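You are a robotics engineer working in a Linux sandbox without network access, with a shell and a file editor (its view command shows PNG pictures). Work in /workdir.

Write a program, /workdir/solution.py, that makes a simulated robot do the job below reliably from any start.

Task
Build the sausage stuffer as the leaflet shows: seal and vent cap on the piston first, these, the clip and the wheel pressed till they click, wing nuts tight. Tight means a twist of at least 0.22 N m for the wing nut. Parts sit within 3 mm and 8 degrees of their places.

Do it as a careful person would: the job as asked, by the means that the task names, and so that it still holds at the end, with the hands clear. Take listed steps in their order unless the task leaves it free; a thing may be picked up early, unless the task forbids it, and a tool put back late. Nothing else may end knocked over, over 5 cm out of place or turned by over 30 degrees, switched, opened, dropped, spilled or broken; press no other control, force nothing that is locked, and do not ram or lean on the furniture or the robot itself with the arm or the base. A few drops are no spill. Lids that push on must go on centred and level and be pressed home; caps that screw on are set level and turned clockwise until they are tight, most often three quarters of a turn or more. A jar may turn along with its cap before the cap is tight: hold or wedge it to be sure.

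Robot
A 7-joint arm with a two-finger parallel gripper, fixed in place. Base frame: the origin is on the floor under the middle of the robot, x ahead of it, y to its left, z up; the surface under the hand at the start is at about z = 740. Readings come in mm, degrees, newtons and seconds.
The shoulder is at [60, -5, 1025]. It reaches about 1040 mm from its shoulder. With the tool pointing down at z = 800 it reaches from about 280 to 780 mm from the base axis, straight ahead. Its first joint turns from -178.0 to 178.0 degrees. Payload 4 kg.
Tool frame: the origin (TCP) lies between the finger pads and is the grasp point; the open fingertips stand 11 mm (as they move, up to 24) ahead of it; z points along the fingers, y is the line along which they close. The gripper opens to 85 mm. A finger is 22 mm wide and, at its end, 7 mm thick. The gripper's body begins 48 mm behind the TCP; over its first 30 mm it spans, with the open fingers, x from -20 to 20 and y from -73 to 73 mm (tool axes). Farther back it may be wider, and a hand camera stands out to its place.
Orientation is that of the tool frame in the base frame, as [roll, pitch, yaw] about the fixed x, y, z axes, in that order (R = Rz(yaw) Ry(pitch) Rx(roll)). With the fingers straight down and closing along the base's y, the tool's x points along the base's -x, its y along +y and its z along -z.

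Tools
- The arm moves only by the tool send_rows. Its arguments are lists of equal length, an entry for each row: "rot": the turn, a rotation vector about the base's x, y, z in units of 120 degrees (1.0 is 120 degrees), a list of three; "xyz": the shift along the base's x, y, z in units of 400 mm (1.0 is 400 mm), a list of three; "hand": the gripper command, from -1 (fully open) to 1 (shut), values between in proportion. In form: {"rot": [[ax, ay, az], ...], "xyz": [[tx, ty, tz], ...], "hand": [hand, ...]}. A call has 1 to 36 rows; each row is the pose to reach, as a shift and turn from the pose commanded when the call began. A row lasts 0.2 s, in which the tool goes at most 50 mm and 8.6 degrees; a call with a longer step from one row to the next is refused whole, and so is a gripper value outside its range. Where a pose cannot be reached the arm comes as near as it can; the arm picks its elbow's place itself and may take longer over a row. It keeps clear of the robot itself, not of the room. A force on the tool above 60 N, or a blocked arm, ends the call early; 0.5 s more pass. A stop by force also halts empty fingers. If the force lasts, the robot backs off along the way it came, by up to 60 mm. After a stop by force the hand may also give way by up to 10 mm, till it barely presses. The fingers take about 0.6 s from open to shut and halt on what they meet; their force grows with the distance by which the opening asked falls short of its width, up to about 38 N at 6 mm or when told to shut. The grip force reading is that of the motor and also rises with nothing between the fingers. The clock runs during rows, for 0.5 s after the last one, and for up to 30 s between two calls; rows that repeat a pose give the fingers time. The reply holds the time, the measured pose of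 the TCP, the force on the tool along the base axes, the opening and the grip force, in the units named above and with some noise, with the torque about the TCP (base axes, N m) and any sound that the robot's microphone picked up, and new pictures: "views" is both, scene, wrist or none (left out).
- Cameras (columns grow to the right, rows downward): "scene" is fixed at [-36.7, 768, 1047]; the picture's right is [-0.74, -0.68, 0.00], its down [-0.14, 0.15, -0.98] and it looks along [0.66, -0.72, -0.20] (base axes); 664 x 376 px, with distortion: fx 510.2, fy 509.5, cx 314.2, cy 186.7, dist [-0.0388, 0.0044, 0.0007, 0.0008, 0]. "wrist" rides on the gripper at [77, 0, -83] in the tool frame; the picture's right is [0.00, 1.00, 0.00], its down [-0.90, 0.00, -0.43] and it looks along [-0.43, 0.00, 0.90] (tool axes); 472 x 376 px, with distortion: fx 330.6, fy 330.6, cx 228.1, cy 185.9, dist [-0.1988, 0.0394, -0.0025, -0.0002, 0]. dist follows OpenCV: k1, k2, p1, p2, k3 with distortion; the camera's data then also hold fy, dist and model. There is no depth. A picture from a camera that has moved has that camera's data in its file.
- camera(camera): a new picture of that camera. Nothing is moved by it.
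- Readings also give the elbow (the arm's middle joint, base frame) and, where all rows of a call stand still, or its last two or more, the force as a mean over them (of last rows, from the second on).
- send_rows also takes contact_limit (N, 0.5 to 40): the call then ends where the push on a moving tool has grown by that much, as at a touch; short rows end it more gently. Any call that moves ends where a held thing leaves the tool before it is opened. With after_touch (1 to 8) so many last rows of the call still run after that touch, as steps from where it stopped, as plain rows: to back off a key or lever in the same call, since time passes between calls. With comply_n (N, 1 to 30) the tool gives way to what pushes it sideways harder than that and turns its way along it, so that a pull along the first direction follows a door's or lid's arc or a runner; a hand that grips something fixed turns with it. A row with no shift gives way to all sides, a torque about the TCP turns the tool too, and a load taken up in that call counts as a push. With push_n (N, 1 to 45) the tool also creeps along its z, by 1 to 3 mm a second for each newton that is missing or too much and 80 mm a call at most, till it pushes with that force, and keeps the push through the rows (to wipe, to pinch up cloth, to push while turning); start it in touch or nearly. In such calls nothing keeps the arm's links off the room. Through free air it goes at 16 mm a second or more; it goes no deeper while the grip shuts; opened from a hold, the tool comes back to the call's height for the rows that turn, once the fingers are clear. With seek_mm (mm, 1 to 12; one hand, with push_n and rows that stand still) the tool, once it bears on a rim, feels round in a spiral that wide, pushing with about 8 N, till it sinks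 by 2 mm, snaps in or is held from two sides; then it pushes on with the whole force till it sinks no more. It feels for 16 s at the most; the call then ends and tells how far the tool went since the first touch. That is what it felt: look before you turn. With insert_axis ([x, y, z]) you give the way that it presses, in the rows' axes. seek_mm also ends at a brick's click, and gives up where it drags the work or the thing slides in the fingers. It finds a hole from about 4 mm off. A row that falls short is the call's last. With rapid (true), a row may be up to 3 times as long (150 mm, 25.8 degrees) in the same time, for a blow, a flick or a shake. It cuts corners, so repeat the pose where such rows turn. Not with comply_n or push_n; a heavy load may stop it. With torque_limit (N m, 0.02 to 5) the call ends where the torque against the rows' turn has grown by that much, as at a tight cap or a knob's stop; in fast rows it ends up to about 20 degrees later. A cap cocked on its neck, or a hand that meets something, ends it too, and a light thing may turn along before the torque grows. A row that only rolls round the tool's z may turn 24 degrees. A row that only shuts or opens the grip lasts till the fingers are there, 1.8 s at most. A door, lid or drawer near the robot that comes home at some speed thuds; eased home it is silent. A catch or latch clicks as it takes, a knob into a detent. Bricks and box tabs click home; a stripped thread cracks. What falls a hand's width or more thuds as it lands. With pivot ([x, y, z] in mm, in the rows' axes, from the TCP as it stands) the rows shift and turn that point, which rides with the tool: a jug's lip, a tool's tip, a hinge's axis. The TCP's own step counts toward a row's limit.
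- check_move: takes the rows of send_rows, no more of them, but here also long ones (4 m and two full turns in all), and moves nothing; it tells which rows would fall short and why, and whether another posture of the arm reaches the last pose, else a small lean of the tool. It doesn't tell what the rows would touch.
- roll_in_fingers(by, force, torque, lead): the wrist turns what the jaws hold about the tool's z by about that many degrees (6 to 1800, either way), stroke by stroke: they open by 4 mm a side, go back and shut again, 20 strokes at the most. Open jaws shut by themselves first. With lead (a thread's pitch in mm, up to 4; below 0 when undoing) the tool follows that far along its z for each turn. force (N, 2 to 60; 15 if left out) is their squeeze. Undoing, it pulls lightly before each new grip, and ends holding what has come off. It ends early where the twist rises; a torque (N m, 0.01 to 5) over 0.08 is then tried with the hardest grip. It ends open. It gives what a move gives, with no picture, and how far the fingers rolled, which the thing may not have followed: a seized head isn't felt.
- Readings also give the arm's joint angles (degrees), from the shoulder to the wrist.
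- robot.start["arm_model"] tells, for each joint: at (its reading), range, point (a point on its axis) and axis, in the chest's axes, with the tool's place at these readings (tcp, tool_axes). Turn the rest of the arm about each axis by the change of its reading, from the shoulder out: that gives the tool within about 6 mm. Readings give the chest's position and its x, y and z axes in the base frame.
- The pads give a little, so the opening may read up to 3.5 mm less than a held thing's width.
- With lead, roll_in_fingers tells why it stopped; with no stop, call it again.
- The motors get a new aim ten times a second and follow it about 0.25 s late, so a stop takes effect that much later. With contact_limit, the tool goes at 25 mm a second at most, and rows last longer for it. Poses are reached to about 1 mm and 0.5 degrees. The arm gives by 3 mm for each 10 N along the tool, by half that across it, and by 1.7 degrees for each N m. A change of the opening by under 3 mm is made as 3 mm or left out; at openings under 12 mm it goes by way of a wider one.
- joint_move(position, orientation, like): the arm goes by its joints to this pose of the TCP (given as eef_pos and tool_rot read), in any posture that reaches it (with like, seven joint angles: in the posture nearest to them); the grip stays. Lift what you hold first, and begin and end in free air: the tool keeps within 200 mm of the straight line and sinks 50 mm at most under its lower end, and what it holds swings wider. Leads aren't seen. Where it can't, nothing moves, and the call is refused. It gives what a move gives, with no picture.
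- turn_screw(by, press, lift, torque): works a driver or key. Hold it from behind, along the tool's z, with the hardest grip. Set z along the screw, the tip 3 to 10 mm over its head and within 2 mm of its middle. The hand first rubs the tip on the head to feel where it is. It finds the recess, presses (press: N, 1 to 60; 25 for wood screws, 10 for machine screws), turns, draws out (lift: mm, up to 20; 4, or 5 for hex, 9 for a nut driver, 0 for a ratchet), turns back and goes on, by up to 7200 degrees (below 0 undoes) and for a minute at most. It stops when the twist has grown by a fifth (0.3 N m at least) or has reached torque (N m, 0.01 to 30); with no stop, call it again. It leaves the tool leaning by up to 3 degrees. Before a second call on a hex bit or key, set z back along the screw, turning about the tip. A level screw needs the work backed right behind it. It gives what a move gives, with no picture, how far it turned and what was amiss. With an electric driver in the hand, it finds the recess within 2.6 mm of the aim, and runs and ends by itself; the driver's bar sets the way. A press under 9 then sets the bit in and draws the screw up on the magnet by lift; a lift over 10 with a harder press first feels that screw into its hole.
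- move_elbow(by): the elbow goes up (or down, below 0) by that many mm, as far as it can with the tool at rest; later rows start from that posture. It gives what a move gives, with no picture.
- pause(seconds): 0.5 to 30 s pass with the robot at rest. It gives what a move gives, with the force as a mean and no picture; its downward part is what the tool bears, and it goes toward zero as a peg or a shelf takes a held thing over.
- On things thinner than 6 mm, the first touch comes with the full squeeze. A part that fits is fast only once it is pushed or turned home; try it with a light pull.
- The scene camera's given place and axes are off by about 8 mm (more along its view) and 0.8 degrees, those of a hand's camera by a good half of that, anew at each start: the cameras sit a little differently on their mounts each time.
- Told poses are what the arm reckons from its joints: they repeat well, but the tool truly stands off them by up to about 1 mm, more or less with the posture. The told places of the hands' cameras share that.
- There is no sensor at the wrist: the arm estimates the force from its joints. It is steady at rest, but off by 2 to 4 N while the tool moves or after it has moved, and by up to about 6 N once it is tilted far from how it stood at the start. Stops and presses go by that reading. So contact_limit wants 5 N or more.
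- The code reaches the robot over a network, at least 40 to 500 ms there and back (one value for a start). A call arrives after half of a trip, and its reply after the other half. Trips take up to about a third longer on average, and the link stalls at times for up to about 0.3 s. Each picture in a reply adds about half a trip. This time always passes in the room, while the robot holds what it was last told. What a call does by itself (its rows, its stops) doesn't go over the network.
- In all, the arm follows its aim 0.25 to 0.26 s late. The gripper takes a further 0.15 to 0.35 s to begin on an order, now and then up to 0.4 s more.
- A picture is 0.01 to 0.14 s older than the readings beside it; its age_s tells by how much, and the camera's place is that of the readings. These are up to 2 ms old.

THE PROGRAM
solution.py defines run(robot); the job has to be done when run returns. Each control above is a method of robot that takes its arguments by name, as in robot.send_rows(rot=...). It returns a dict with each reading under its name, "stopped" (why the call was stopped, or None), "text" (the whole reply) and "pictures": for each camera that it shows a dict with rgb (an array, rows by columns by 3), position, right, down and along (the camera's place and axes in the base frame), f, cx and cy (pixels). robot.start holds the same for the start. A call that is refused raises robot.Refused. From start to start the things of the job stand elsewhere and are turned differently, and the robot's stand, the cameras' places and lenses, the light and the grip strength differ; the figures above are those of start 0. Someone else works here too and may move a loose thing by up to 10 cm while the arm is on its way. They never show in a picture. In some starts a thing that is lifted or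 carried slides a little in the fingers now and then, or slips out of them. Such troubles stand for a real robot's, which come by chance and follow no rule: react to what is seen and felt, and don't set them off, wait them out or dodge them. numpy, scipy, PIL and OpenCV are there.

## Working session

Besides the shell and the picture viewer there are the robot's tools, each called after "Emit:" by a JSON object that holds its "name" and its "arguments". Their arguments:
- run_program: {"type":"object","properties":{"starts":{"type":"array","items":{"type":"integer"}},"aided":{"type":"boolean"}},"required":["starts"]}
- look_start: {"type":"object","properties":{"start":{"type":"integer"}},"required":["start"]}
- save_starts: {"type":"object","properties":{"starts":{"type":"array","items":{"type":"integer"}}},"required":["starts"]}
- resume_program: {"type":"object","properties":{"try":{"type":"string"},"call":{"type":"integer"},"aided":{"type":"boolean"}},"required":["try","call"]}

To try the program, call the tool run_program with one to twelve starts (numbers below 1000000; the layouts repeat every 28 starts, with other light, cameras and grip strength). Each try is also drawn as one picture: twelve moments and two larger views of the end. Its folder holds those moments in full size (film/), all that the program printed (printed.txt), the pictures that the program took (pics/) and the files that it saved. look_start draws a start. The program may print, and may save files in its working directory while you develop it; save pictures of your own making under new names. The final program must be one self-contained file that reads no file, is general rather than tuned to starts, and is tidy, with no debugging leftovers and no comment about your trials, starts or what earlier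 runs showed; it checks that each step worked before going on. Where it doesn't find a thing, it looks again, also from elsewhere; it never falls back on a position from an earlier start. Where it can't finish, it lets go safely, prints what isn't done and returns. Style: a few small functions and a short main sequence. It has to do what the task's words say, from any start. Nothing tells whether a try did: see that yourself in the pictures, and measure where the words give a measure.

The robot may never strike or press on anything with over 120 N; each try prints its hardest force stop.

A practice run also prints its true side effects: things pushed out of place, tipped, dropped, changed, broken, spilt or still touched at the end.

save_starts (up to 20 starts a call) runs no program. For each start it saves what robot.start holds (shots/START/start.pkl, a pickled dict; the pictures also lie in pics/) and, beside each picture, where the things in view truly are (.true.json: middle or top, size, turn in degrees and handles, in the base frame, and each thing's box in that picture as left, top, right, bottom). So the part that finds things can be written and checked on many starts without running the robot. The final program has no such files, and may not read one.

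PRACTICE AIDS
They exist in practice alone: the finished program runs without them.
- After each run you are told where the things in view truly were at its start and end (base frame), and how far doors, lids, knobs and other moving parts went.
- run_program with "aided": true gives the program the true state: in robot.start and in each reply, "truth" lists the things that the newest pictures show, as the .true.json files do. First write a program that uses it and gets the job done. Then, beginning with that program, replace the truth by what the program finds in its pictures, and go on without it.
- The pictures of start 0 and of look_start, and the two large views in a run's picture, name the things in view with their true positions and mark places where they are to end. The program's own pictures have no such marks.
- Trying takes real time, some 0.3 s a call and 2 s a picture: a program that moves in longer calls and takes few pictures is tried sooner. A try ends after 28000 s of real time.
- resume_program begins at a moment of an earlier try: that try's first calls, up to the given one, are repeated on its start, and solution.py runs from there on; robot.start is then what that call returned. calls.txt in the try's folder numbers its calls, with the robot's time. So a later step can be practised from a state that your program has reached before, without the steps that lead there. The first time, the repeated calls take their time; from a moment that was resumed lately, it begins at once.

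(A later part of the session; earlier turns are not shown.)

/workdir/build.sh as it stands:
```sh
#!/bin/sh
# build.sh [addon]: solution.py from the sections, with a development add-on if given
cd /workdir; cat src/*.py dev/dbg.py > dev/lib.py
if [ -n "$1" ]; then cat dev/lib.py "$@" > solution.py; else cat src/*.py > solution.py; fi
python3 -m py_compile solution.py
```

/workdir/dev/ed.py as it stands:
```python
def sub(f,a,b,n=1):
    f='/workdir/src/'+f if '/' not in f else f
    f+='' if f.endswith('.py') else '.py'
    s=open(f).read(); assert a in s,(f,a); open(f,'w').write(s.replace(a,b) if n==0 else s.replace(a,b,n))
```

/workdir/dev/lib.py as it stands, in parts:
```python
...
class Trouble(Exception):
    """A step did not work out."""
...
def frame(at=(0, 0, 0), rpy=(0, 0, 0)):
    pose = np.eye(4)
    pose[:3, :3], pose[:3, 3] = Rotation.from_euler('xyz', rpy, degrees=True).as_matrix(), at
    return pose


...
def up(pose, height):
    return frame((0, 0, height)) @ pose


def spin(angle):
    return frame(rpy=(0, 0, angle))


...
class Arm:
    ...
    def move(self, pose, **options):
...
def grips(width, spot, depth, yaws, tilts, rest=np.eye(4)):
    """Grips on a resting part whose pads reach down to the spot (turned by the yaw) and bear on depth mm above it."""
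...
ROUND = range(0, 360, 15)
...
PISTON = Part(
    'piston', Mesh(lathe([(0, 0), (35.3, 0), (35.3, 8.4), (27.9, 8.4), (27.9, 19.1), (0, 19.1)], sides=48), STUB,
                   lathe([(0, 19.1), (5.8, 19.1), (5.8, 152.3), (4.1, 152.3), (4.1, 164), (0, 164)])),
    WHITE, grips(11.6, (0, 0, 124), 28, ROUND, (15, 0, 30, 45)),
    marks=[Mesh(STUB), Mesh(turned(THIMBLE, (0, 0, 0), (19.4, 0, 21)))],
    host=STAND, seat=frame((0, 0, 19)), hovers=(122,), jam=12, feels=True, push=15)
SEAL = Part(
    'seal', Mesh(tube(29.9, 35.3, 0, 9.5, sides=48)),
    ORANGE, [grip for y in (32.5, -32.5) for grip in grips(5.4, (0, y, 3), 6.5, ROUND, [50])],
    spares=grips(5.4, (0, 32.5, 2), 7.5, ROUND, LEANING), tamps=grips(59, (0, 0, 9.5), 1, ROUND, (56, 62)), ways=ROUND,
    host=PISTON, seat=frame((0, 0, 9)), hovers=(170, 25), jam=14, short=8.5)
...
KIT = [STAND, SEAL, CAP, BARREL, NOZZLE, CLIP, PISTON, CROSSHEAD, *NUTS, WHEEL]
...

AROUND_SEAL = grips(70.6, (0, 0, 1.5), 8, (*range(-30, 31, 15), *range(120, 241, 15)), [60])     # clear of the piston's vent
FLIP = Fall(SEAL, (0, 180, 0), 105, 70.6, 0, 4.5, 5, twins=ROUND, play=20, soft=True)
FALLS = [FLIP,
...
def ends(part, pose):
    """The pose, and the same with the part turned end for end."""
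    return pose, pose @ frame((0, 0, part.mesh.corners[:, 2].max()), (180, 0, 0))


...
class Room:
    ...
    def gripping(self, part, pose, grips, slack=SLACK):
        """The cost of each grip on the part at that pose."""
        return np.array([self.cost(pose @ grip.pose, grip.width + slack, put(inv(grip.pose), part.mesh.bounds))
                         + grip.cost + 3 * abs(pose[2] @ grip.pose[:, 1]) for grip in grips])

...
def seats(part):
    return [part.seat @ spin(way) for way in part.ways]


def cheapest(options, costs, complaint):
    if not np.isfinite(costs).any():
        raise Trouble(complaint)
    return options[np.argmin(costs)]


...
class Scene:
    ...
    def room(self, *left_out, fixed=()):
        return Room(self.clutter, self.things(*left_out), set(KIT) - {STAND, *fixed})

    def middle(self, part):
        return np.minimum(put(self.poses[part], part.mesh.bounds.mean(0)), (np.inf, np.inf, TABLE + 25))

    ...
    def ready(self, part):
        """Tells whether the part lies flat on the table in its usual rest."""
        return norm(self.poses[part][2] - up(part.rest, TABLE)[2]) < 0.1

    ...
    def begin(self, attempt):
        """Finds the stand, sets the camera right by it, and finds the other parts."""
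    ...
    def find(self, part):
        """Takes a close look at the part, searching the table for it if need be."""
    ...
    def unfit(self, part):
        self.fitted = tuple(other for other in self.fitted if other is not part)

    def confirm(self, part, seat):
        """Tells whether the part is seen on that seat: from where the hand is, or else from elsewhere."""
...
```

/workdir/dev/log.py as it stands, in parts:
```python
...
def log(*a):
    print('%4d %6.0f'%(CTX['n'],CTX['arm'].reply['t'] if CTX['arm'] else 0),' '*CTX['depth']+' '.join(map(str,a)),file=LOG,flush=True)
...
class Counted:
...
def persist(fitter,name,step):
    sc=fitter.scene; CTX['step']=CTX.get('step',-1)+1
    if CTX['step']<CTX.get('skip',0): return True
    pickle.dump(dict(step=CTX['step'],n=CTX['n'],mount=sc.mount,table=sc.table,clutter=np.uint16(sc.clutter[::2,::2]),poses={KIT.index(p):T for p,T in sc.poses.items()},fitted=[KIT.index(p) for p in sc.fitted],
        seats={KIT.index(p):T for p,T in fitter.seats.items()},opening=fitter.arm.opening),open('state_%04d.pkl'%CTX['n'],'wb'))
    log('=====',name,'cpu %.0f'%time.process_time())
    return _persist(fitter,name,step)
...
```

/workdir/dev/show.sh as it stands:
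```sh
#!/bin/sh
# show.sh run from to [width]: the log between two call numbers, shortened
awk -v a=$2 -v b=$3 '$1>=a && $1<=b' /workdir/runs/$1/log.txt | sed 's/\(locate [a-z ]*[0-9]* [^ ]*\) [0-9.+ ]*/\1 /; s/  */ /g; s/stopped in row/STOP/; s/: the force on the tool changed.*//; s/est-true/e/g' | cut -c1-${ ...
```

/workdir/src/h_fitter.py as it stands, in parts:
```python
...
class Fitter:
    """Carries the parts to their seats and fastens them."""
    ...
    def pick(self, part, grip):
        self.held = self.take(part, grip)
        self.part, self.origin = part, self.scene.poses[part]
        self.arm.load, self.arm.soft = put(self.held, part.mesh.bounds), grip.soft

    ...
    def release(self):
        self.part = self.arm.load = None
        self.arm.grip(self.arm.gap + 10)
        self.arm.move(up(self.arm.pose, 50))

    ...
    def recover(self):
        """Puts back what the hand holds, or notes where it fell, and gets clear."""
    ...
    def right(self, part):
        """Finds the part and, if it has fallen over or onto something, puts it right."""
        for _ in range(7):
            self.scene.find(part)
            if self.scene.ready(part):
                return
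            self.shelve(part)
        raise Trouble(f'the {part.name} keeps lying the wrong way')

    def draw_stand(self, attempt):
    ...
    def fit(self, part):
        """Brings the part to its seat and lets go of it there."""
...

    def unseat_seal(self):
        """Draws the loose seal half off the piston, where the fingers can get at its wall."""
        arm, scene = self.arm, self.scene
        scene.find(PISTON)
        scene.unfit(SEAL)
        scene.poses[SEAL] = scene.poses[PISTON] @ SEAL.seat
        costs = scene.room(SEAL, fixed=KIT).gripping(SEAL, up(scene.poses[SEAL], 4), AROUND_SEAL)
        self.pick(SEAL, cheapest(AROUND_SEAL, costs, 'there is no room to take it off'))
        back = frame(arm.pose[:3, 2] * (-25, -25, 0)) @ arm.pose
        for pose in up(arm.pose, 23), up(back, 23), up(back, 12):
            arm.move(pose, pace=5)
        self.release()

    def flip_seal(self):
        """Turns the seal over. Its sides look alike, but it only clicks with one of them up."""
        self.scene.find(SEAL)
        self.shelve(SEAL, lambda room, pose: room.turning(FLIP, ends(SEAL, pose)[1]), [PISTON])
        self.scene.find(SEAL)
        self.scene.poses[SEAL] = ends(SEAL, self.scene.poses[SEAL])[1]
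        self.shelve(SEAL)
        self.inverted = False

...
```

```bash
cd /workdir; cat src/b_robot.py src/e_search.py; cat dev/b5.py; ls -t /tmp/*.txt /tmp/*.log 2>/dev/null | head; cat res.sh; cat dev/x3.py
```

```text
# ---------------------------------------------------------------- the robot

TABLE = 740
CRUISE = TABLE + 205                     # the hand and its load travel above this height
SHOULDER = np.array([60, 0, 1025])
UPPER_ARM, FOREARM, WRIST = 420.8, 314.4, 309.6
LENS, LENS_AXIS = np.array([77, 0, -83]), np.array([-0.43, 0, 0.903])
OPEN = 85


def fingertip(gap):
    """How far the fingertips stand ahead of the TCP at that opening."""
    return np.sqrt(57.15 ** 2 - (gap / 2 - 6.2) ** 2) - 33.15


@cache
def gripper(gap, whole=True):
    """The hand in the tool frame; if not whole, only what the hand camera sees of it."""
    z, y = fingertip(gap), gap / 2
    outlines = [(11.3, [(y, z), (y, z - 38), (y + 7, z - 38), (y + 7, z)]),
                (11.3, [(y + 7, z - 1), (y + 7, z - 38), (y + 15, z - 34), (y + 13, z - 12)]),
                (14, [(y + 15, z - 33), (y + 4, z - 42), (y + 22, z - 58), (y + 32, z - 49)]),
                (20, [(y + 10, z - 37), (y + 1, z - 42), (8, -74), (19, -82), (y + 14, z - 47)]),
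                (14, [(y + 32, z - 49), (y + 20, z - 52), (30, -90), (68, -92)])]
    fingers = [turned(prism(outline, -half, half), (90, 0, yaw)) for half, outline in outlines for yaw in (90, -90)]
    body = [box(-20, 20, -45, 45, -100, -50), box(-40, 40, -40, 40, -145, -100), box(-62, -28, -15, 15, -120, -82),
            box(35, 98, -16, 16, -125, -80), box(-46, 46, -46, 46, -355, -145), box(40, 80, -47, 47, -170, -135)]
    return Mesh(*fingers, *body * whole)


def wrist(pose):
    return put(pose, (0, 0, -WRIST)) - SHOULDER


def joints(pose, like=np.zeros(7)):
    """The joint angles that reach the pose with the elbow up and the wrist as near to the given angles as can be."""
    x, y, z = wrist(pose)
    span = np.clip(norm((x, y, z)), UPPER_ARM - FOREARM + 1, UPPER_ARM + FOREARM - 1)
    bend = np.degrees(np.arccos((span ** 2 - UPPER_ARM ** 2 - FOREARM ** 2) / (2 * UPPER_ARM * FOREARM)))
    lift = np.degrees(np.arccos((span ** 2 + UPPER_ARM ** 2 - FOREARM ** 2) / (2 * span * UPPER_ARM)))
    swing, lean = heading(x, y), heading(z, np.hypot(x, y)) - lift
    rest = frame(rpy=(0, lean + bend, swing)).T @ pose
    tilt = heading(rest[2, 2], norm(rest[:2, 2]))
    ways = [np.array([swing, lean, 0, bend, -heading(*side * rest[:, 2]), side * tilt, heading(*side * rest[2, :2])])
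            for side in (1, -1)]
    return min(ways, key=lambda q: norm((q - like)[4:] * (1.5, 0, 1)))


def posture(q):
    """The pose of the tool at these joint angles."""
    upper = frame(SHOULDER, (0, q[1], q[0])) @ frame((0, 0, UPPER_ARM), (0, 0, -q[2]))
    lower = frame(rpy=(0, q[3], 0)) @ frame((0, 0, FOREARM), (0, 0, -q[4]))
    return upper @ lower @ frame(rpy=(0, q[5], 0)) @ frame((0, 0, WRIST), (0, 0, 180 - q[6]))


def strain(pose, above):
    """How near the arm gets to its limits on the way down to the pose; 1 or more is out of reach."""
    top = joints(above)
    return (abs(np.array([top, joints(pose, top)])[:, 3:] - (81, 0, 0, 0)) / (59, 150, 110, 160)).max()


def cruising(pose, load=None):
    """The pose raised until the hand and its load (points in the tool frame) are above all parts."""
    points = gripper(0).corners if load is None else np.vstack([gripper(0).corners, load])
    return up(pose, max(0, CRUISE - put(pose, points)[:, 2].min()))


def drawn_in(pose):
    """The pose drawn toward the robot as far as the arm's length demands."""
    x, y, z = wrist(pose)
    excess = max(0, 1 - np.sqrt(722 ** 2 - z ** 2) / np.hypot(x, y))
    return frame((-x * excess, -y * excess, 0)) @ pose


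class Arm:
    """Moves the robot; all steps are reckoned from the measured pose."""

    def __init__(self, robot):
        self.robot, self.opening, self.clicks = robot, OPEN, 0
        self.load, self.soft = None, False                   # the held part's points in the tool frame; whether it gives way
        self.note(robot.start)

    def note(self, reply):
        """Takes in the robot's reply and tells why the call was stopped, if it was."""
        self.reply, self.pose, self.gap = reply, frame(reply['eef_pos'], reply['tool_rot']), reply['finger_gap']
        self.angles, self.force = np.array(reply['joint angles']), np.array(reply.get('mean force', reply['contact_force']))
        self.torque = reply['ft_torque'][2]
        self.clicks += any(sound in reply.get('heard', '') for sound in ('snap', 'click'))
        emptied = 'left the tool' in (reply['stopped'] or '')
        if self.load is not None and (emptied or self.gap < self.opening + 2 and not self.soft):
            self.load = None
            raise Trouble('it slipped out of the fingers')
        return None if emptied else reply['stopped']

    def picture(self):
        return self.robot.camera(camera='wrist')['pictures']['wrist']

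    def order(self, steps):
        steps, grip = np.array(steps, float), 1 - 2 * self.opening / OPEN
        return dict(xyz=(steps[:, :3] / 400).tolist(), rot=(steps[:, 3:] / 120).tolist(), hand=[grip] * len(steps))

    def rows(self, steps, **options):
        return self.note(self.robot.send_rows(**self.order(steps), **options))

    def reaches(self, poses):
        """Tells whether the arm could go through these poses."""
        return 'would fall short' not in self.robot.check_move(**self.order([change(self.pose, pose) for pose in poses]))

    def shift(self, step, pace=40, sweep=6, **options):
        """Goes straight by that step, at most pace mm and sweep degrees a row; tells why it stopped early, if so."""
        count = int(max(norm(step[:3]) / pace, norm(step[3:]) / sweep)) + 1
        for done in range(0, count, 34):
            marks = np.arange(1, min(34, count - done) + 1)
            if self.rows(np.outer([*marks, marks[-1]], step) / count, **options):
                return self.reply['stopped']

    def move(self, pose, **options):
        for _ in range(3):
            if self.shift(change(self.pose, pose), **options):
                raise Trouble('the hand met something')
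            if norm(change(self.pose, pose)) < 3:
                return
        if norm(change(self.pose, pose)) > 5:
            raise Trouble('a pose was out of reach')

    def follow(self, poses):
        """Goes through poses that lie a row apart."""
        for done in range(0, len(poses), 34):
            self.move(poses[done])
            if self.rows([change(self.pose, pose) for pose in poses[done:done + 35]]):
                raise Trouble('the hand met something')

    def settle(self, pose, point=(0, 0, 0), **options):
        """Moves to the pose again and again, as the joints stick a little, until that point of the tool is just there."""
        for tolerance in np.linspace(0.25, 0.7, 10):
            self.move(pose, **options)
            if norm((put(self.pose, point) - put(pose, point)) * (1, 1, 0.4)) < tolerance:
                return

    def aloft(self, q):
        return drawn_in(cruising(posture(q), self.load))

    def hop(self, pose, like):
        """Goes to the pose by the joints or, if that is refused, in short straight steps along the same way."""
        angles = Rotation.from_matrix(pose[:3, :3]).as_euler('xyz', degrees=True)
        try:
            reply = self.robot.joint_move(position=pose[:3, 3].tolist(), orientation=angles.tolist(), like=like.tolist())
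        except self.robot.Refused:
            for q in np.linspace(self.angles, like, 7)[1:-1]:
                self.move(self.aloft(q))
            return self.move(pose)
        if self.note(reply):
            raise Trouble('the arm met something')

    def rise(self):
        """Goes straight up until the hand and its load are above all parts."""
        top = drawn_in(cruising(self.pose, self.load))
        if top[2, 3] > self.pose[2, 3] + 2:
            self.move(top)

    def travel(self, pose):
        """Goes straight up, across by the joints, and straight down to the pose."""
        self.rise()
        end = drawn_in(cruising(pose, self.load))
        now, then = self.angles, joints(end)
        hops = int(np.max(np.abs(then - now) / (45, 35, 60, 45, 50, 40, 170))) + 1
        for q in np.linspace(now, then, hops + 1)[1:-1]:
            self.hop(self.aloft(q), q)
        self.hop(end, then)
        self.move(pose)

    def grip(self, opening):
        opening = np.clip(opening, 0, OPEN)
        if opening != self.opening:
            self.opening = opening
            self.rows(np.zeros((3, 6)))

    def lower(self, depth):
        """Goes down slowly by that depth, or until it touches something."""
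        self.shift((0, 0, -depth, 0, 0, 0), pace=2, contact_limit=6)

    def bear(self, force, free):
        """Pushes straight down with that force, or until something clicks; free is the reading in free air."""
        clicks = self.clicks
        for _ in range(14):
            excess = self.force - free - (0, 0, force)
            if self.clicks > clicks or abs(excess[2]) < 1.5:
                break
            step = np.clip(excess * (0.2, 0.2, 0.6), (-1, -1, -4), (1, 1, 6))
            self.rows([[*step, 0, 0, 0]] * 3)

    def feel(self):
        """Feels round for the hole, bearing on its rim, and pushes in."""
        self.rows(np.zeros((3, 6)), push_n=8, seek_mm=4, insert_axis=[0, 0, -1])

    def wring(self, torque):
        """Turns clockwise in small steps until the twist reads that much at rest; tells whether it came to that."""
        for _ in range(15):
            self.rows([[0, 0, 0, 0, 0, -2.5]] * 3)
            if self.torque > torque:
                return True

    def turn(self, angle, sweep, **options):
        """Turns clockwise about the vertical, at most sweep degrees a row; tells why it stopped early, if so."""
        return self.shift((0, 0, 0, 0, 0, -angle), sweep=sweep, **options)


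# ---------------------------------------------------------------- searching the table

CORNER, CELLS = np.array([150, -500]), (900, 1400)           # of the table's maps, whose cells are 1 mm wide


def plane(height, middle=CORNER, radius=np.inf):
    """Points 2 mm apart at that height above the table: all over it, or around a middle."""
    low, high = np.maximum(CORNER, middle[:2] - radius), np.minimum(CORNER + CELLS, middle[:2] + radius)
    return grid(np.arange(low[0], high[0], 2), np.arange(low[1], high[1], 2), [TABLE + height])[:, :, 0]


def table_colour(shots):
    """The commonest colour ahead of the robot."""
    ahead = plane(0, np.array([590, 200]), 200)[::3, ::3]
    colours = np.vstack([sample(shot.image, shot.pixels(ahead))[shot.shows(shot.pixels(ahead))] for shot in shots])
    tints = np.log(colours[:, ::2] + 6) - np.log(colours[:, 1:2] + 6)
    counts, *marks = np.histogram2d(*tints.T, bins=[np.arange(-1, 1, 0.04)] * 2)
    peak = [mark[k] + 0.02 for mark, k in zip(marks, np.unravel_index(counts.argmax(), counts.shape))]
    return np.median(colours[norm(tints - peak, axis=1) < 0.06], axis=0)


def spot(part, rest, shots, others, table, middle=CORNER, radius=np.inf):
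    """The likeliest poses of the part in that rest, with how well its colour fills its outline and the table's surrounds it."""
    body = put(rest, part.mesh.surface(1.5))
    slabs = (body[abs(body[:, 2] - level) < 13.5] for level in range(13, 120, 13))
    body = max(slabs, key=lambda slab: len(np.unique(slab[:, :2] // 2, axis=0)))            # its broadest layer
    colours = [part.colour] + [SEAL.colour, CAP.colour] * (part is PISTON) + [STEEL] * (part is PISTON and rest is not part.rest)
    centre = (body.min(0) + body.max(0)) / 2
    points, sums = plane(centre[2], middle, radius), 0
    for shot in shots:
        own = np.any([shot.coloured(colour, table) for colour in colours], 0)
        masks = own, shot.coloured(GREEN, table), np.ones(own.shape)
        sums += sample(np.dstack(masks) * ~shot.cover([shot.fingers, *others])[..., None], shot.pixels(points))
    own, green, _ = np.moveaxis(2 * sums / (sums[..., 2:] + 0.1) - 1, -1, 0)
    yaws, merits = range(0, 360, 360 if part in (SEAL, PISTON) and rest is part.rest else 10), []
    for yaw in yaws:
        half = int(norm(body - centre, axis=1).max() / 2) + 8
        inside = np.zeros((2 * half + 1,) * 2, np.float32)
        inside[tuple((put(spin(yaw), body - centre)[:, :2] / 2 + half).round().astype(int).T)] = 1
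        halo = cv2.dilate(inside, np.ones((13, 13))) - cv2.dilate(inside, np.ones((5, 5)))
        merits.append(cv2.filter2D(own, -1, inside / inside.sum()) + cv2.filter2D(green / 3 - own, -1, halo / halo.sum()))
    merits = np.array(merits) / 2.33
    for _ in range(3):
        turn, x, y = np.unravel_index(merits.argmax(), merits.shape)
        for k in range(turn, turn - len(yaws), -3):
            if k == turn or merits[k, x, y] > max(0.5, merits[turn, x, y] - 0.12):
                yield frame(points[x, y], (0, 0, yaws[k])) @ frame(-centre) @ rest, merits[turn, x, y]
        merits[:, norm(points - points[x, y], axis=2) < 25] = -1


def chart(shots, things, table):
    """A height map of what else stands on the table: each spot is as high as no picture sees past it."""
    def seen(masks, level):
        return np.any([sample(mask, shot.pixels(plane(level))) > 0.5 for mask, shot in zip(masks, shots)], 0)
    greens = [np.uint8(shot.coloured(GREEN, table) & ~shot.cover([shot.fingers])) for shot in shots]
    greens = [cv2.morphologyEx(green, cv2.MORPH_OPEN, np.ones((3, 3))) for green in greens]
    bare = cv2.erode(np.uint8(seen(greens, 0)), np.ones((9, 9)))
    outlines, _ = cv2.findContours(bare, cv2.RETR_EXTERNAL, cv2.CHAIN_APPROX_SIMPLE)
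    taken = cv2.fillConvexPoly(np.zeros(plane(0).shape[:2], np.uint8), cv2.convexHull(max(outlines, key=cv2.contourArea)), 1)
    heights, clear = TABLE - 1 + np.float32(taken), [green | shot.cover(things, 4) for green, shot in zip(greens, shots)]
    for low, high in pairwise((4, 25, 50, 90, 140, 200, 270)):
        taken = cv2.morphologyEx(taken & ~seen(clear, low), cv2.MORPH_OPEN, np.ones((5, 5)))
        heights[taken > 0] = TABLE + high
    return heights.repeat(2, 0).repeat(2, 1)


# b5.py [patch] [odd|all] [names]: the four-view search
from bench4 import *
import warnings; warnings.filterwarnings('ignore')
from multiprocessing import Pool
exec(open(sys.argv[1]).read()) if len(sys.argv)>1 and sys.argv[1]!='-' else 0
C=[(f.split('/')[-2],*c) for f in sorted(glob.glob('/workdir/runs/05*/cases.pkl')) for c in pickle.load(open(f,'rb')) if c[2]]
C+=[c[:4] for j,c in enumerate(pickle.load(open('/workdir/tmp/sets4.pkl','rb'))) if c[3]['centre'][2]>700 and (odd(KIT[c[2]],c[3])>5 or j%4==0)]
def isodd(c):
    p,t=KIT[c[2]],c[3]
    return odd(p,t)>5 and not(p is NOZZLE and t['centre'][2]==751 or p is CAP and t['centre'][2]==748 or p is SEAL and t['centre'][2]==745)
if len(sys.argv)>2 and sys.argv[2]!='all': C=[c for c in C if isodd(c)==(sys.argv[2]=='odd')]
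if len(sys.argv)>3: C=[c for c in C if KIT[c[2]].name in sys.argv[3].split(',')]
def setup(c):
    run,i,k,t=c; M=metas(run); sc=scene(run,M[i]); part=KIT[k]; sc.upset.add(part); sc.poses.pop(part,None); return sc,part,[shot_of(run,m) for m in M[i:i+4]]
def verdict(part,pose,t):
    e,d=judge(part,pose,t)
    if part is NOZZLE and t['tilt']==90 and d>70: d=abs(d-82)
    if part is BARREL: e=max(0,e-9)
    return e,d
def one(c):
    sc,part,S=setup(c); t=c[3]; t0=time.process_time(); mid=np.array(t['centre'])+(30,-20,0); np.random.seed(0)
    a=sc.locate(part,S[:1],mid,130); ra=verdict(part,sc.poses[part],t) if a else None
    b=sc.locate(part,S[:1],mid,130,S[1:]); rb=verdict(part,sc.poses[part],t) if b else None
    return ra,rb,time.process_time()-t0,sc.poses.get(part)
if __name__=='__main__':
    cv2.setNumThreads(1); R=Pool(2).map(one,C,1); n=[0,0,0,0]; ims=[]
    for c,(ra,rb,dt,pose) in zip(C,R):
        ok=rb is not None and rb[0]<4 and rb[1]<10; n[0]+=ok; n[1]+=rb is None; n[2]+=rb is not None and not ok; n[3]+=ra is None or ra[0]>40
        flat=pose is not None and abs(put(pose,KIT[c[2]].mesh.corners)[:,2].min()-TABLE-put(min(rests(KIT[c[2]]).values(),key=lambda r:norm(r[2,:3]-pose[2,:3])),KIT[c[2]].mesh.corners)[:,2].min())<.01
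        if ok and not flat and not isodd(c): print("notflat",c[:2],KIT[c[2]].name,vec(rb,1))
        if not ok or ra is None or ra[0]>40:
            print(c[0][1:].replace('_start','/'),c[1],KIT[c[2]].name,c[3]['centre'][2],c[3]['tilt'],ra and vec(ra,0),rb and vec(rb,0))
            if not ok:
                sc,part,S=setup(c)
                for s in S[0],S[1]: ims.append(crop(s,np.array(c[3]['centre']),95,1,overlay(s,[(sc.mesh(part),pose)] if pose is not None else [],scale=1)))
    print('right/none/wrong/first-missed',n,'cpu %.1f max %.1f'%(np.mean([r[2] for r in R]),max(r[2] for r in R)))
    if ims: tile(ims[:48],8)
/tmp/b6.txt
#!/bin/sh
# res.sh state.pkl limit: a build that resumes from a saved state
cd /workdir; python3 -c "
import zlib,base64,sys
print('STATE=%r; LIMIT=$2'%base64.b64encode(zlib.compress(open('$1','rb').read())))" > tmp/state.py
./build.sh dev/log.py tmp/state.py $3


# ======== turn the seal over on the table, then fit it
def run(robot):
    f=Fitter(Counted(robot)); sc,arm=f.scene,f.arm; sc.begin(0)
    try:
        sc.find(SEAL); room=sc.room(SEAL)
        sc.poses[SEAL]=min((ends(SEAL,sc.poses[SEAL]@spin(a))[1] for a in ROUND),key=lambda p:room.gripping(SEAL,p,FLIP.turns).min())
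        f.shelve(SEAL); sc.upset.add(SEAL)
        print(persist(f,'seal',partial(f.mount,SEAL)),CTX['n'])
    except Enough: print('cut')
LIMIT=420
```

```bash
cd /workdir; grep -h CARRY runs/061_*/log.txt | awk '{for(i=1;i<=NF;i++) if($i=="checks") print $(i+1)}' | sort -n | uniq -c; grep CARRY runs/061_*/log.txt | grep HIGH | cut -c1-260; grep -h CARRY runs/061_*/log.txt | sed 's/.*elbow/elbow/' | awk '{print $2}' | sort -n | head -5; dev/show.sh 061_start110 245 300 | cut -c1-170 | head -60
```

```text
    174 1
      6 2
      1 3
      2 18
runs/061_start127/log.txt: 184    355      CARRY vent cap checks 18 from [521.0 108.3 765.7 | 179.8 -0.3 137.1] to [566.1 27.9 779.7 | 180.0 -0.3 -45.0] q (11 44 -2 101 2 36 122) (4 45 0 94 -0 41 -48) elbow 1322.9 HIGH
runs/061_start25/log.txt: 205    346      CARRY piston checks 18 from [519.7 183.0 890.7 | 180.0 -15.3 107.7] to [597.3 -65.4 904.7 | 180.0 -15.3 -75.0] q (11 35 -1 91 -17 57 105) (3 36 2 85 16 56 -85) elbow 1365.0 HIGH
1130.0
1166.9
1230.9
1239.9
1241.9
 245 527 . [574.1 83.8 784.8 | -179.8 35.0 -120.4] F (-1.0 -1.4 4.6) Tz 0.10 gap 12.8 
 245 527 bear 3 (0.8 -1.1 0.5)
 245 527 IN vent cap (0.2 0.1 1.7 -0.2 -0.1 -0.1)
 246 528 release
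 248 532 confirm vent cap [19.4 0.0 20.0 | 0.0 0.0 15.0]
 249 532 align vent cap d (0.2 -0.1 0.1 0.0 0.0 -0.1) m 0.16 [584.0 98.5 764.1 | -0.0 -0.0 -120.5] e (-4.0 2.5 3.1) yaw -121/-123 tilt 0
 257 551 align vent cap d (-0.0 0.1 -0.2 0.0 -0.0 0.0) m 0.27 [583.7 98.8 763.8 | 0.0 0.0 -120.4] e (-4.3 2.8 2.8) yaw -120/-123 tilt 0
 262 560 align vent cap d (0.0 -0.0 0.0 -0.0 -0.0 -0.0) m 0.23 [583.8 98.7 764.0 | 0.0 0.0 -120.5] e (-4.2 2.7 3.0) yaw -120/-123 tilt 0
 262 560 -> 
 262 560 TROUBLE it is not on its seat gap 85.2
 262 560 recover
 263 562 mount vent cap 1
 263 562 right piston
 263 562 find piston
 266 569 locate piston 0.67+0.69 [600.9 110.4 740.0 | 0.0 0.0 3.4] e (-0.1 0.4 0.0) yaw 3/-134 tilt 0
 278 595 align piston d (-0.0 -0.0 0.0 0.0 0.0 0.0) m 0.69 [600.9 110.4 740.0 | 0.0 0.0 3.4] e (-0.1 0.4 0.0) yaw 3/-134 tilt 0
 278 595 align piston d (-0.5 0.2 0.0 0.0 0.0 0.0) m 0.71 [600.5 110.6 740.0 | 0.0 0.0 3.4] e (-0.5 0.6 0.0) yaw 3/-134 tilt 0
 278 595 align piston d (0.6 -1.5 0.0 0.0 0.0 0.0) m 0.70 [601.5 108.9 740.0 | 0.0 0.0 3.4] e (0.5 -1.1 0.0) yaw 3/-134 tilt 0
 278 595 align piston d (0.0 -0.0 0.0 0.0 0.0 0.7) m 0.71 [600.9 110.4 740.0 | 0.0 0.0 -133.8] e (-0.1 0.4 0.0) yaw -134/-134 tilt 0
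 278 595 confirm vent cap [19.4 0.0 20.0 | 0.0 0.0 15.0]
 279 595 align vent cap d (-0.1 -1.1 -3.0 0.1 -0.0 0.0) m 0.72 [587.4 95.3 761.0 | -0.1 0.1 -118.8] e (-0.6 -0.7 0.0) yaw -119/-123 tilt 0
 279 595 -> 1
 279 595 tamp vent cap
 287 618 align piston d (0.1 -0.1 0.0 0.0 0.0 -0.4) m 0.66 [601.1 110.3 740.0 | 0.0 0.0 -134.3] e (0.1 0.3 0.0) yaw -134/-134 tilt 0
 289 621 lower 13
 290 624 . [573.2 87.2 798.9 | 178.9 -60.4 31.9] F (1.7 0.3 1.3) Tz 0.27 gap 0.0 STOP 8
 290 624 bear 34 (1.6 -0.6 0.8)
 291 625 . [573.9 87.3 798.6 | 178.8 -60.8 32.1] F (0.7 -0.3 5.7) Tz 0.31 gap 0.0 
 292 626 . [574.0 87.3 797.2 | 178.5 -61.2 32.2] F (-0.4 -0.9 11.8) Tz 0.35 gap 0.0 snap 
 294 629 ===== bring the stand within reach cpu 48
 294 629 draw_stand 0
 294 629 ===== fit the barrel cpu 49
 294 629 mount barrel 0
 294 629 fit barrel
 294 629 fetch barrel
 294 629 right barrel
 294 629 find barrel
 300 643 locate barrel 0.73+0.62 [594.3 493.4 740.0 | 0.0 0.0 -56.9] e (-1.3 0.4 0.5) yaw -57/-57 tilt 0
```

```bash
cd /workdir; grep CARRY runs/061_*/log.txt | grep -E "elbow 11[0-9][0-9]" | cut -c1-280; cat dev/log.py | head -120; cat dev/ed.py
```

```text
runs/061_start126/log.txt: 261    455      CARRY barrel checks 1 from [593.3 659.5 844.5 | 179.9 -44.8 56.2] to [566.4 90.6 858.5 | 180.0 -44.8 -75.0] q (47 61 -4 62 -9 13 16) (68 69 72 87 -22 60 -81) elbow 1166.9 h (20 39 61 61 69 69 42 42 20 14)
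runs/061_start25/log.txt: 453    772      CARRY barrel checks 1 from [784.6 447.1 844.6 | 179.8 -44.9 48.1] to [599.7 459.5 858.6 | 180.0 -44.9 -15.0] q (22 63 -10 58 -26 20 46) (86 75 74 69 -37 48 -50) elbow 1130.0 h (20 20 20 20 20 20 20 20 0)


# ======== logging add-on
LOG=open('log.txt','w'); CTX=dict(depth=0,arm=None,fitter=None,n=0,truth=None,meta=[],loud=False,locating=0)
def log(*a):
    print('%4d %6.0f'%(CTX['n'],CTX['arm'].reply['t'] if CTX['arm'] else 0),' '*CTX['depth']+' '.join(map(str,a)),file=LOG,flush=True)
def brief(a):
    if isinstance(a,Part): return a.name+(str(NUTS.index(a)) if a in NUTS else '')
    if isinstance(a,np.ndarray) and a.shape==(4,4): return fmt(a)
    if isinstance(a,Grip): return 'grip(%.0f)'%a.width
    if isinstance(a,(int,float,bool,np.floating,np.bool_)): return '%.4g'%a
    if isinstance(a,np.ndarray) and a.size<7: return vec(a)
    return ''
def trace(cls,name,loud=False,result=False):
    f=getattr(cls,name)
    def g(self,*a,**k):
        if cls is Fitter: CTX['fitter']=self
        log(name,*map(brief,a)); CTX['depth']+=1; was=CTX['loud']; CTX['loud']=loud or was; t=time.process_time()
        try:
            r=f(self,*a,**k)
            if result: log('->',brief(r))
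            return r
        except Trouble as e:
            if not getattr(e,'told',0): log('TROUBLE',e,'gap',CTX['arm'].gap); e.told=1
            raise
        finally: CTX['depth']-=1; CTX['loud']=was
    setattr(cls,name,g)
for n in 'right take pick set_down recover shelve clear draw_stand fetch insert fit tamp tighten mount release flip_seal unseat_seal'.split(): trace(Fitter,n)
for n in 'begin sweep find upend'.split(): trace(Scene,n)
trace(Scene,'confirm',result=True)
trace(Arm,'bear',True); trace(Arm,'lower',True); trace(Arm,'turn',True); trace(Arm,'wring',True); trace(Arm,'feel',True)
_note=Arm.note
def note(self,o):
    CTX['arm']=self
    try: return _note(self,o)
    finally:
        if CTX['loud'] or o['stopped'] or o.get('heard'): log('.',fmt(self.pose),'F',vec(self.force),'Tz %.2f'%o['ft_torque'][2],'gap',o['finger_gap'],o.get('heard',''),(o['stopped'] or '')[:50],o['text'].split('first touch')[-1][:30].replace('\n',' ') if CTX.get('text') else '')
Arm.note=note
class Enough(BaseException): pass
class Counted:
    def __init__(self,robot): self.r=robot; self.start=robot.start; self.Refused=robot.Refused
    def __getattr__(self,name):
        def f(**k):
            CTX['n']+=1
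            if CTX['n']>LIMIT: raise Enough
            try: o=getattr(self.r,name)(**k)
            except self.Refused as e: log('REFUSED',name,e,k if name=='joint_move' else '',vec(CTX['arm'].angles)); raise
            if name=='camera': CTX['truth']=o.get('truth')
            return o
        return f
def versus(part,pose):
    if not part: return ''
    c=[t for t in CTX['truth'] or [] if t['name']==TRUE_NAME[part.name]]
    if not c: return ''
    b=part.mesh.bounds.mean(0); m=put(pose,b); t=min(c,key=lambda t:norm(m-t['centre']))
    return 'est-true %s yaw %.0f/%.0f tilt %s'%(vec(m-t['centre']),heading(*pose[:,0]),t['yaw'],t['tilt'])
def owner(mesh):
    sc=CTX['fitter'].scene if CTX['fitter'] else None
    return next((p for p in KIT if p.mesh.solids[0] is mesh.solids[0]),None)
_align=align
def align(mesh,pose,shots,others,*a,**k):
    new,m=_align(mesh,pose,shots,others,*a,**k); p=owner(mesh); CTX['last']=new
    if not CTX['locating']:
        log('align',brief(p),'d',vec(change(pose,new)),'m %.2f'%m,fmt(new),versus(p,new))
        snap(shots,mesh,new,others,p)
    else: CTX['cands'].append('%.2f+%.2f'%(CTX['fill'],m))
    return new,m
_tumble=tumble
def tumble(*a):
    r=_tumble(*a); CTX['cands'][-1]+='/%.2f'%r[1]; return r
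def snap(shots,mesh,new,others,p):
    sc=CTX['fitter'].scene
    if len(shots)<5: cv2.imwrite('v%04d_%s.jpg'%(CTX['n'],brief(p).replace(' ','')),np.hstack([overlay(s,[(mesh,new)],others) for s in shots]),[cv2.IMWRITE_JPEG_QUALITY,88])
_spot=spot
def spot(*a):
    for pose,fill in _spot(*a):
        if fill<=.4 and CTX['locating']: CTX['cands'].append('%.2f'%fill)
        yield pose,fill
_guesses=Scene.guesses
def guesses(*a):
    for pose,fill in _guesses(*a):
        CTX['fill']=fill
        yield pose,fill
Scene.guesses=guesses
_locate=Scene.locate
def locate(self,part,shots,*a):
    sides=a[2] if len(a)>2 else []
    CTX['locating']=1; CTX['cands']=[]; old=self.poses.get(part)
    r=_locate(self,part,shots,*a); CTX['locating']=0
    log('locate',brief(part),' '.join(CTX['cands']),*([fmt(self.poses[part]),versus(part,self.poses[part]) if len(shots)==1 else ''] if r else ['NOT FOUND']))
    if r: snap([*shots,*sides],self.mesh(part),self.poses[part],self.things(part).values(),part)
    return r
Scene.locate=locate
_carry=Fitter.carry; _reaches=Arm.reaches
def reaches(self,poses):
    r=_reaches(self,poses); CTX['checks']+=1; CTX['way']=poses if r else None; return r
Arm.reaches=reaches
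def carry(self,goal,drop):
    CTX['checks']=0; a=self.arm; p0,q0=a.pose,a.angles; load=put(self.held,self.scene.mesh(self.part).surface(6)); name=brief(self.part)
    try: _carry(self,goal,drop)
    finally:
        w=CTX.get('way')
        log('CARRY',name,'checks',CTX['checks'],'from',fmt(p0),'to',fmt(goal),'q',vec(q0,0),vec(a.angles,0),'elbow',a.reply['elbow'][2],
            'h '+vec([put(p,load)[:,2].min()-TABLE for p in w[::2]],0) if w else 'HIGH')
Fitter.carry=carry
_sight=Fitter.sight
def sight(self):
    old=self.held; s=_sight(self); p,u,_=s.edges(self.scene.mesh(self.part),s.tool@old,[])
    log('SIGHT',brief(self.part),'px %.1f'%norm(s.pixels(p,CTX['last'])-u,axis=1).mean(),'old',versus(self.part,s.tool@old),'fit',versus(self.part,s.tool@self.held)); return s
Fitter.sight=sight
_insert=Fitter.insert
def insert(self,part,seat):
    r=_insert(self,part,seat); log('IN',brief(part),vec(change(self.scene.poses[part.host]@seat@inv(self.held),self.arm.pose))); return r
Fitter.insert=insert
_feel=Arm.feel
def feel(self):
    CTX['text']=1
    try: return _feel(self)
    finally: CTX['text']=0
Arm.feel=feel
def sub(f,a,b,n=1):
    f='/workdir/src/'+f if '/' not in f else f
    f+='' if f.endswith('.py') else '.py'
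    s=open(f).read(); assert a in s,(f,a); open(f,'w').write(s.replace(a,b) if n==0 else s.replace(a,b,n))
```

```bash
cd /workdir; cp -r src old/src_061; cat > dev/e_.py <<'EOF'
from ed import sub
sub('c_parts', '''AROUND_SEAL = grips(70.6, (0, 0, 1.5), 8, (*range(-30, 31, 15), *range(120, 241, 15)), [60])     # clear of the piston's vent
''', '')
sub('h_fitter', '''            self.scene.find(part)
            if self.scene.ready(part):
''', '''            self.scene.find(part)
            if part is SEAL and norm((self.scene.middle(SEAL) - self.scene.poses[PISTON][:3, 3])[:2]) < 30:
                self.centre_seal()
                raise Trouble('it hung askew on the piston')
            if self.scene.ready(part):
''')
s = open('/workdir/src/h_fitter.py').read()
a, b = s.index('    def unseat_seal'), s.index('    def flip_seal')
sub('h_fitter', s[a:b], '''    def shift_seal(self, yaws, aside):
        """Takes the seal, which lies round the piston's rod, by its outside and lets it drop that far off the middle."""
        arm, scene, around = self.arm, self.scene, grips(70.6, (0, 0, 1.5), 8, yaws, (60, 35, 85))
        costs = scene.room(SEAL, fixed=KIT).gripping(SEAL, up(scene.poses[SEAL], 4), around)
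        self.pick(SEAL, cheapest(around, costs, 'there is no room to take it'))
        step = scene.poses[PISTON][:3, 3] - scene.middle(SEAL) - aside * arm.pose[:3, 2]
        there = frame(step * (1, 1, 0)) @ arm.pose
        for pose in up(arm.pose, 23), up(there, 23), up(there, 12):
            arm.move(pose, pace=5)
        self.release()

    def centre_seal(self):
        """Gets the seal, which has fallen over the piston's rod, down onto its seat."""
        self.scene.poses[SEAL] = max(ends(SEAL, self.scene.poses[SEAL]), key=lambda pose: pose[2, 2])
        self.shift_seal(ROUND, 0)
        self.seats[SEAL] = SEAL.seat

    def unseat_seal(self):
        """Draws the loose seal half off the piston, clear of the vent, so that the fingers can get at its wall."""
        self.scene.find(PISTON)
        self.scene.unfit(SEAL)
        self.scene.poses[SEAL] = self.scene.poses[PISTON] @ SEAL.seat
        self.shift_seal((*range(-30, 31, 15), *range(120, 241, 15)), 25)

''')
sub('g_scene', '''                return True
        self.poses = loose
''', '''                return True
        self.poses = loose
        self.upset.add(part)
''')
EOF
cd dev; python3 e_.py; cd ..; sed -i 's/flip_seal unseat_seal/flip_seal unseat_seal shift_seal centre_seal/' dev/log.py
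cat > dev/x4.py <<'EOF'


# ======== hang the seal askew on the piston several times, and let the program centre it
def run(robot):
    f=Fitter(Counted(robot)); sc,arm=f.scene,f.arm; sc.begin(0)
    rng=np.random.default_rng(int(abs(sc.poses[PISTON][0,3])*10))
    try:
        f.fit(SEAL)
        for k in range(4):
            try:
                sc.unfit(SEAL); sc.find(PISTON); sc.poses[SEAL]=sc.poses[PISTON]@SEAL.seat
                around=grips(70.6,(0,0,1.5),8,ROUND,[60]); costs=sc.room(SEAL,fixed=KIT).gripping(SEAL,up(sc.poses[SEAL],4),around)
                f.pick(SEAL,cheapest(around,costs,'no room'))
                there=frame(spin(rng.uniform(0,360))[:3,0]*rng.uniform(5,17))@arm.pose
                for pose in up(arm.pose,30),up(there,30): arm.move(pose,pace=5)
                f.release(); sc.upset.add(SEAL); log('#### TRIAL',k)
                for j in range(4):
                    f.recover(); f.right(PISTON)
                    if sc.confirm(SEAL,SEAL.seat): log('#### SEATED after',j); break
                    try: f.fit(SEAL)
                    except Trouble as e: print(k,j,e)
            except Trouble as e: print('harness',e); f.recover()
        print(persist(f,'seal',partial(f.mount,SEAL)),CTX['n'])
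    except Enough: print('cut')
LIMIT=800
EOF
./build.sh dev/log.py dev/x4.py; python3 -c "import solution"
```

```text
(no output)
```

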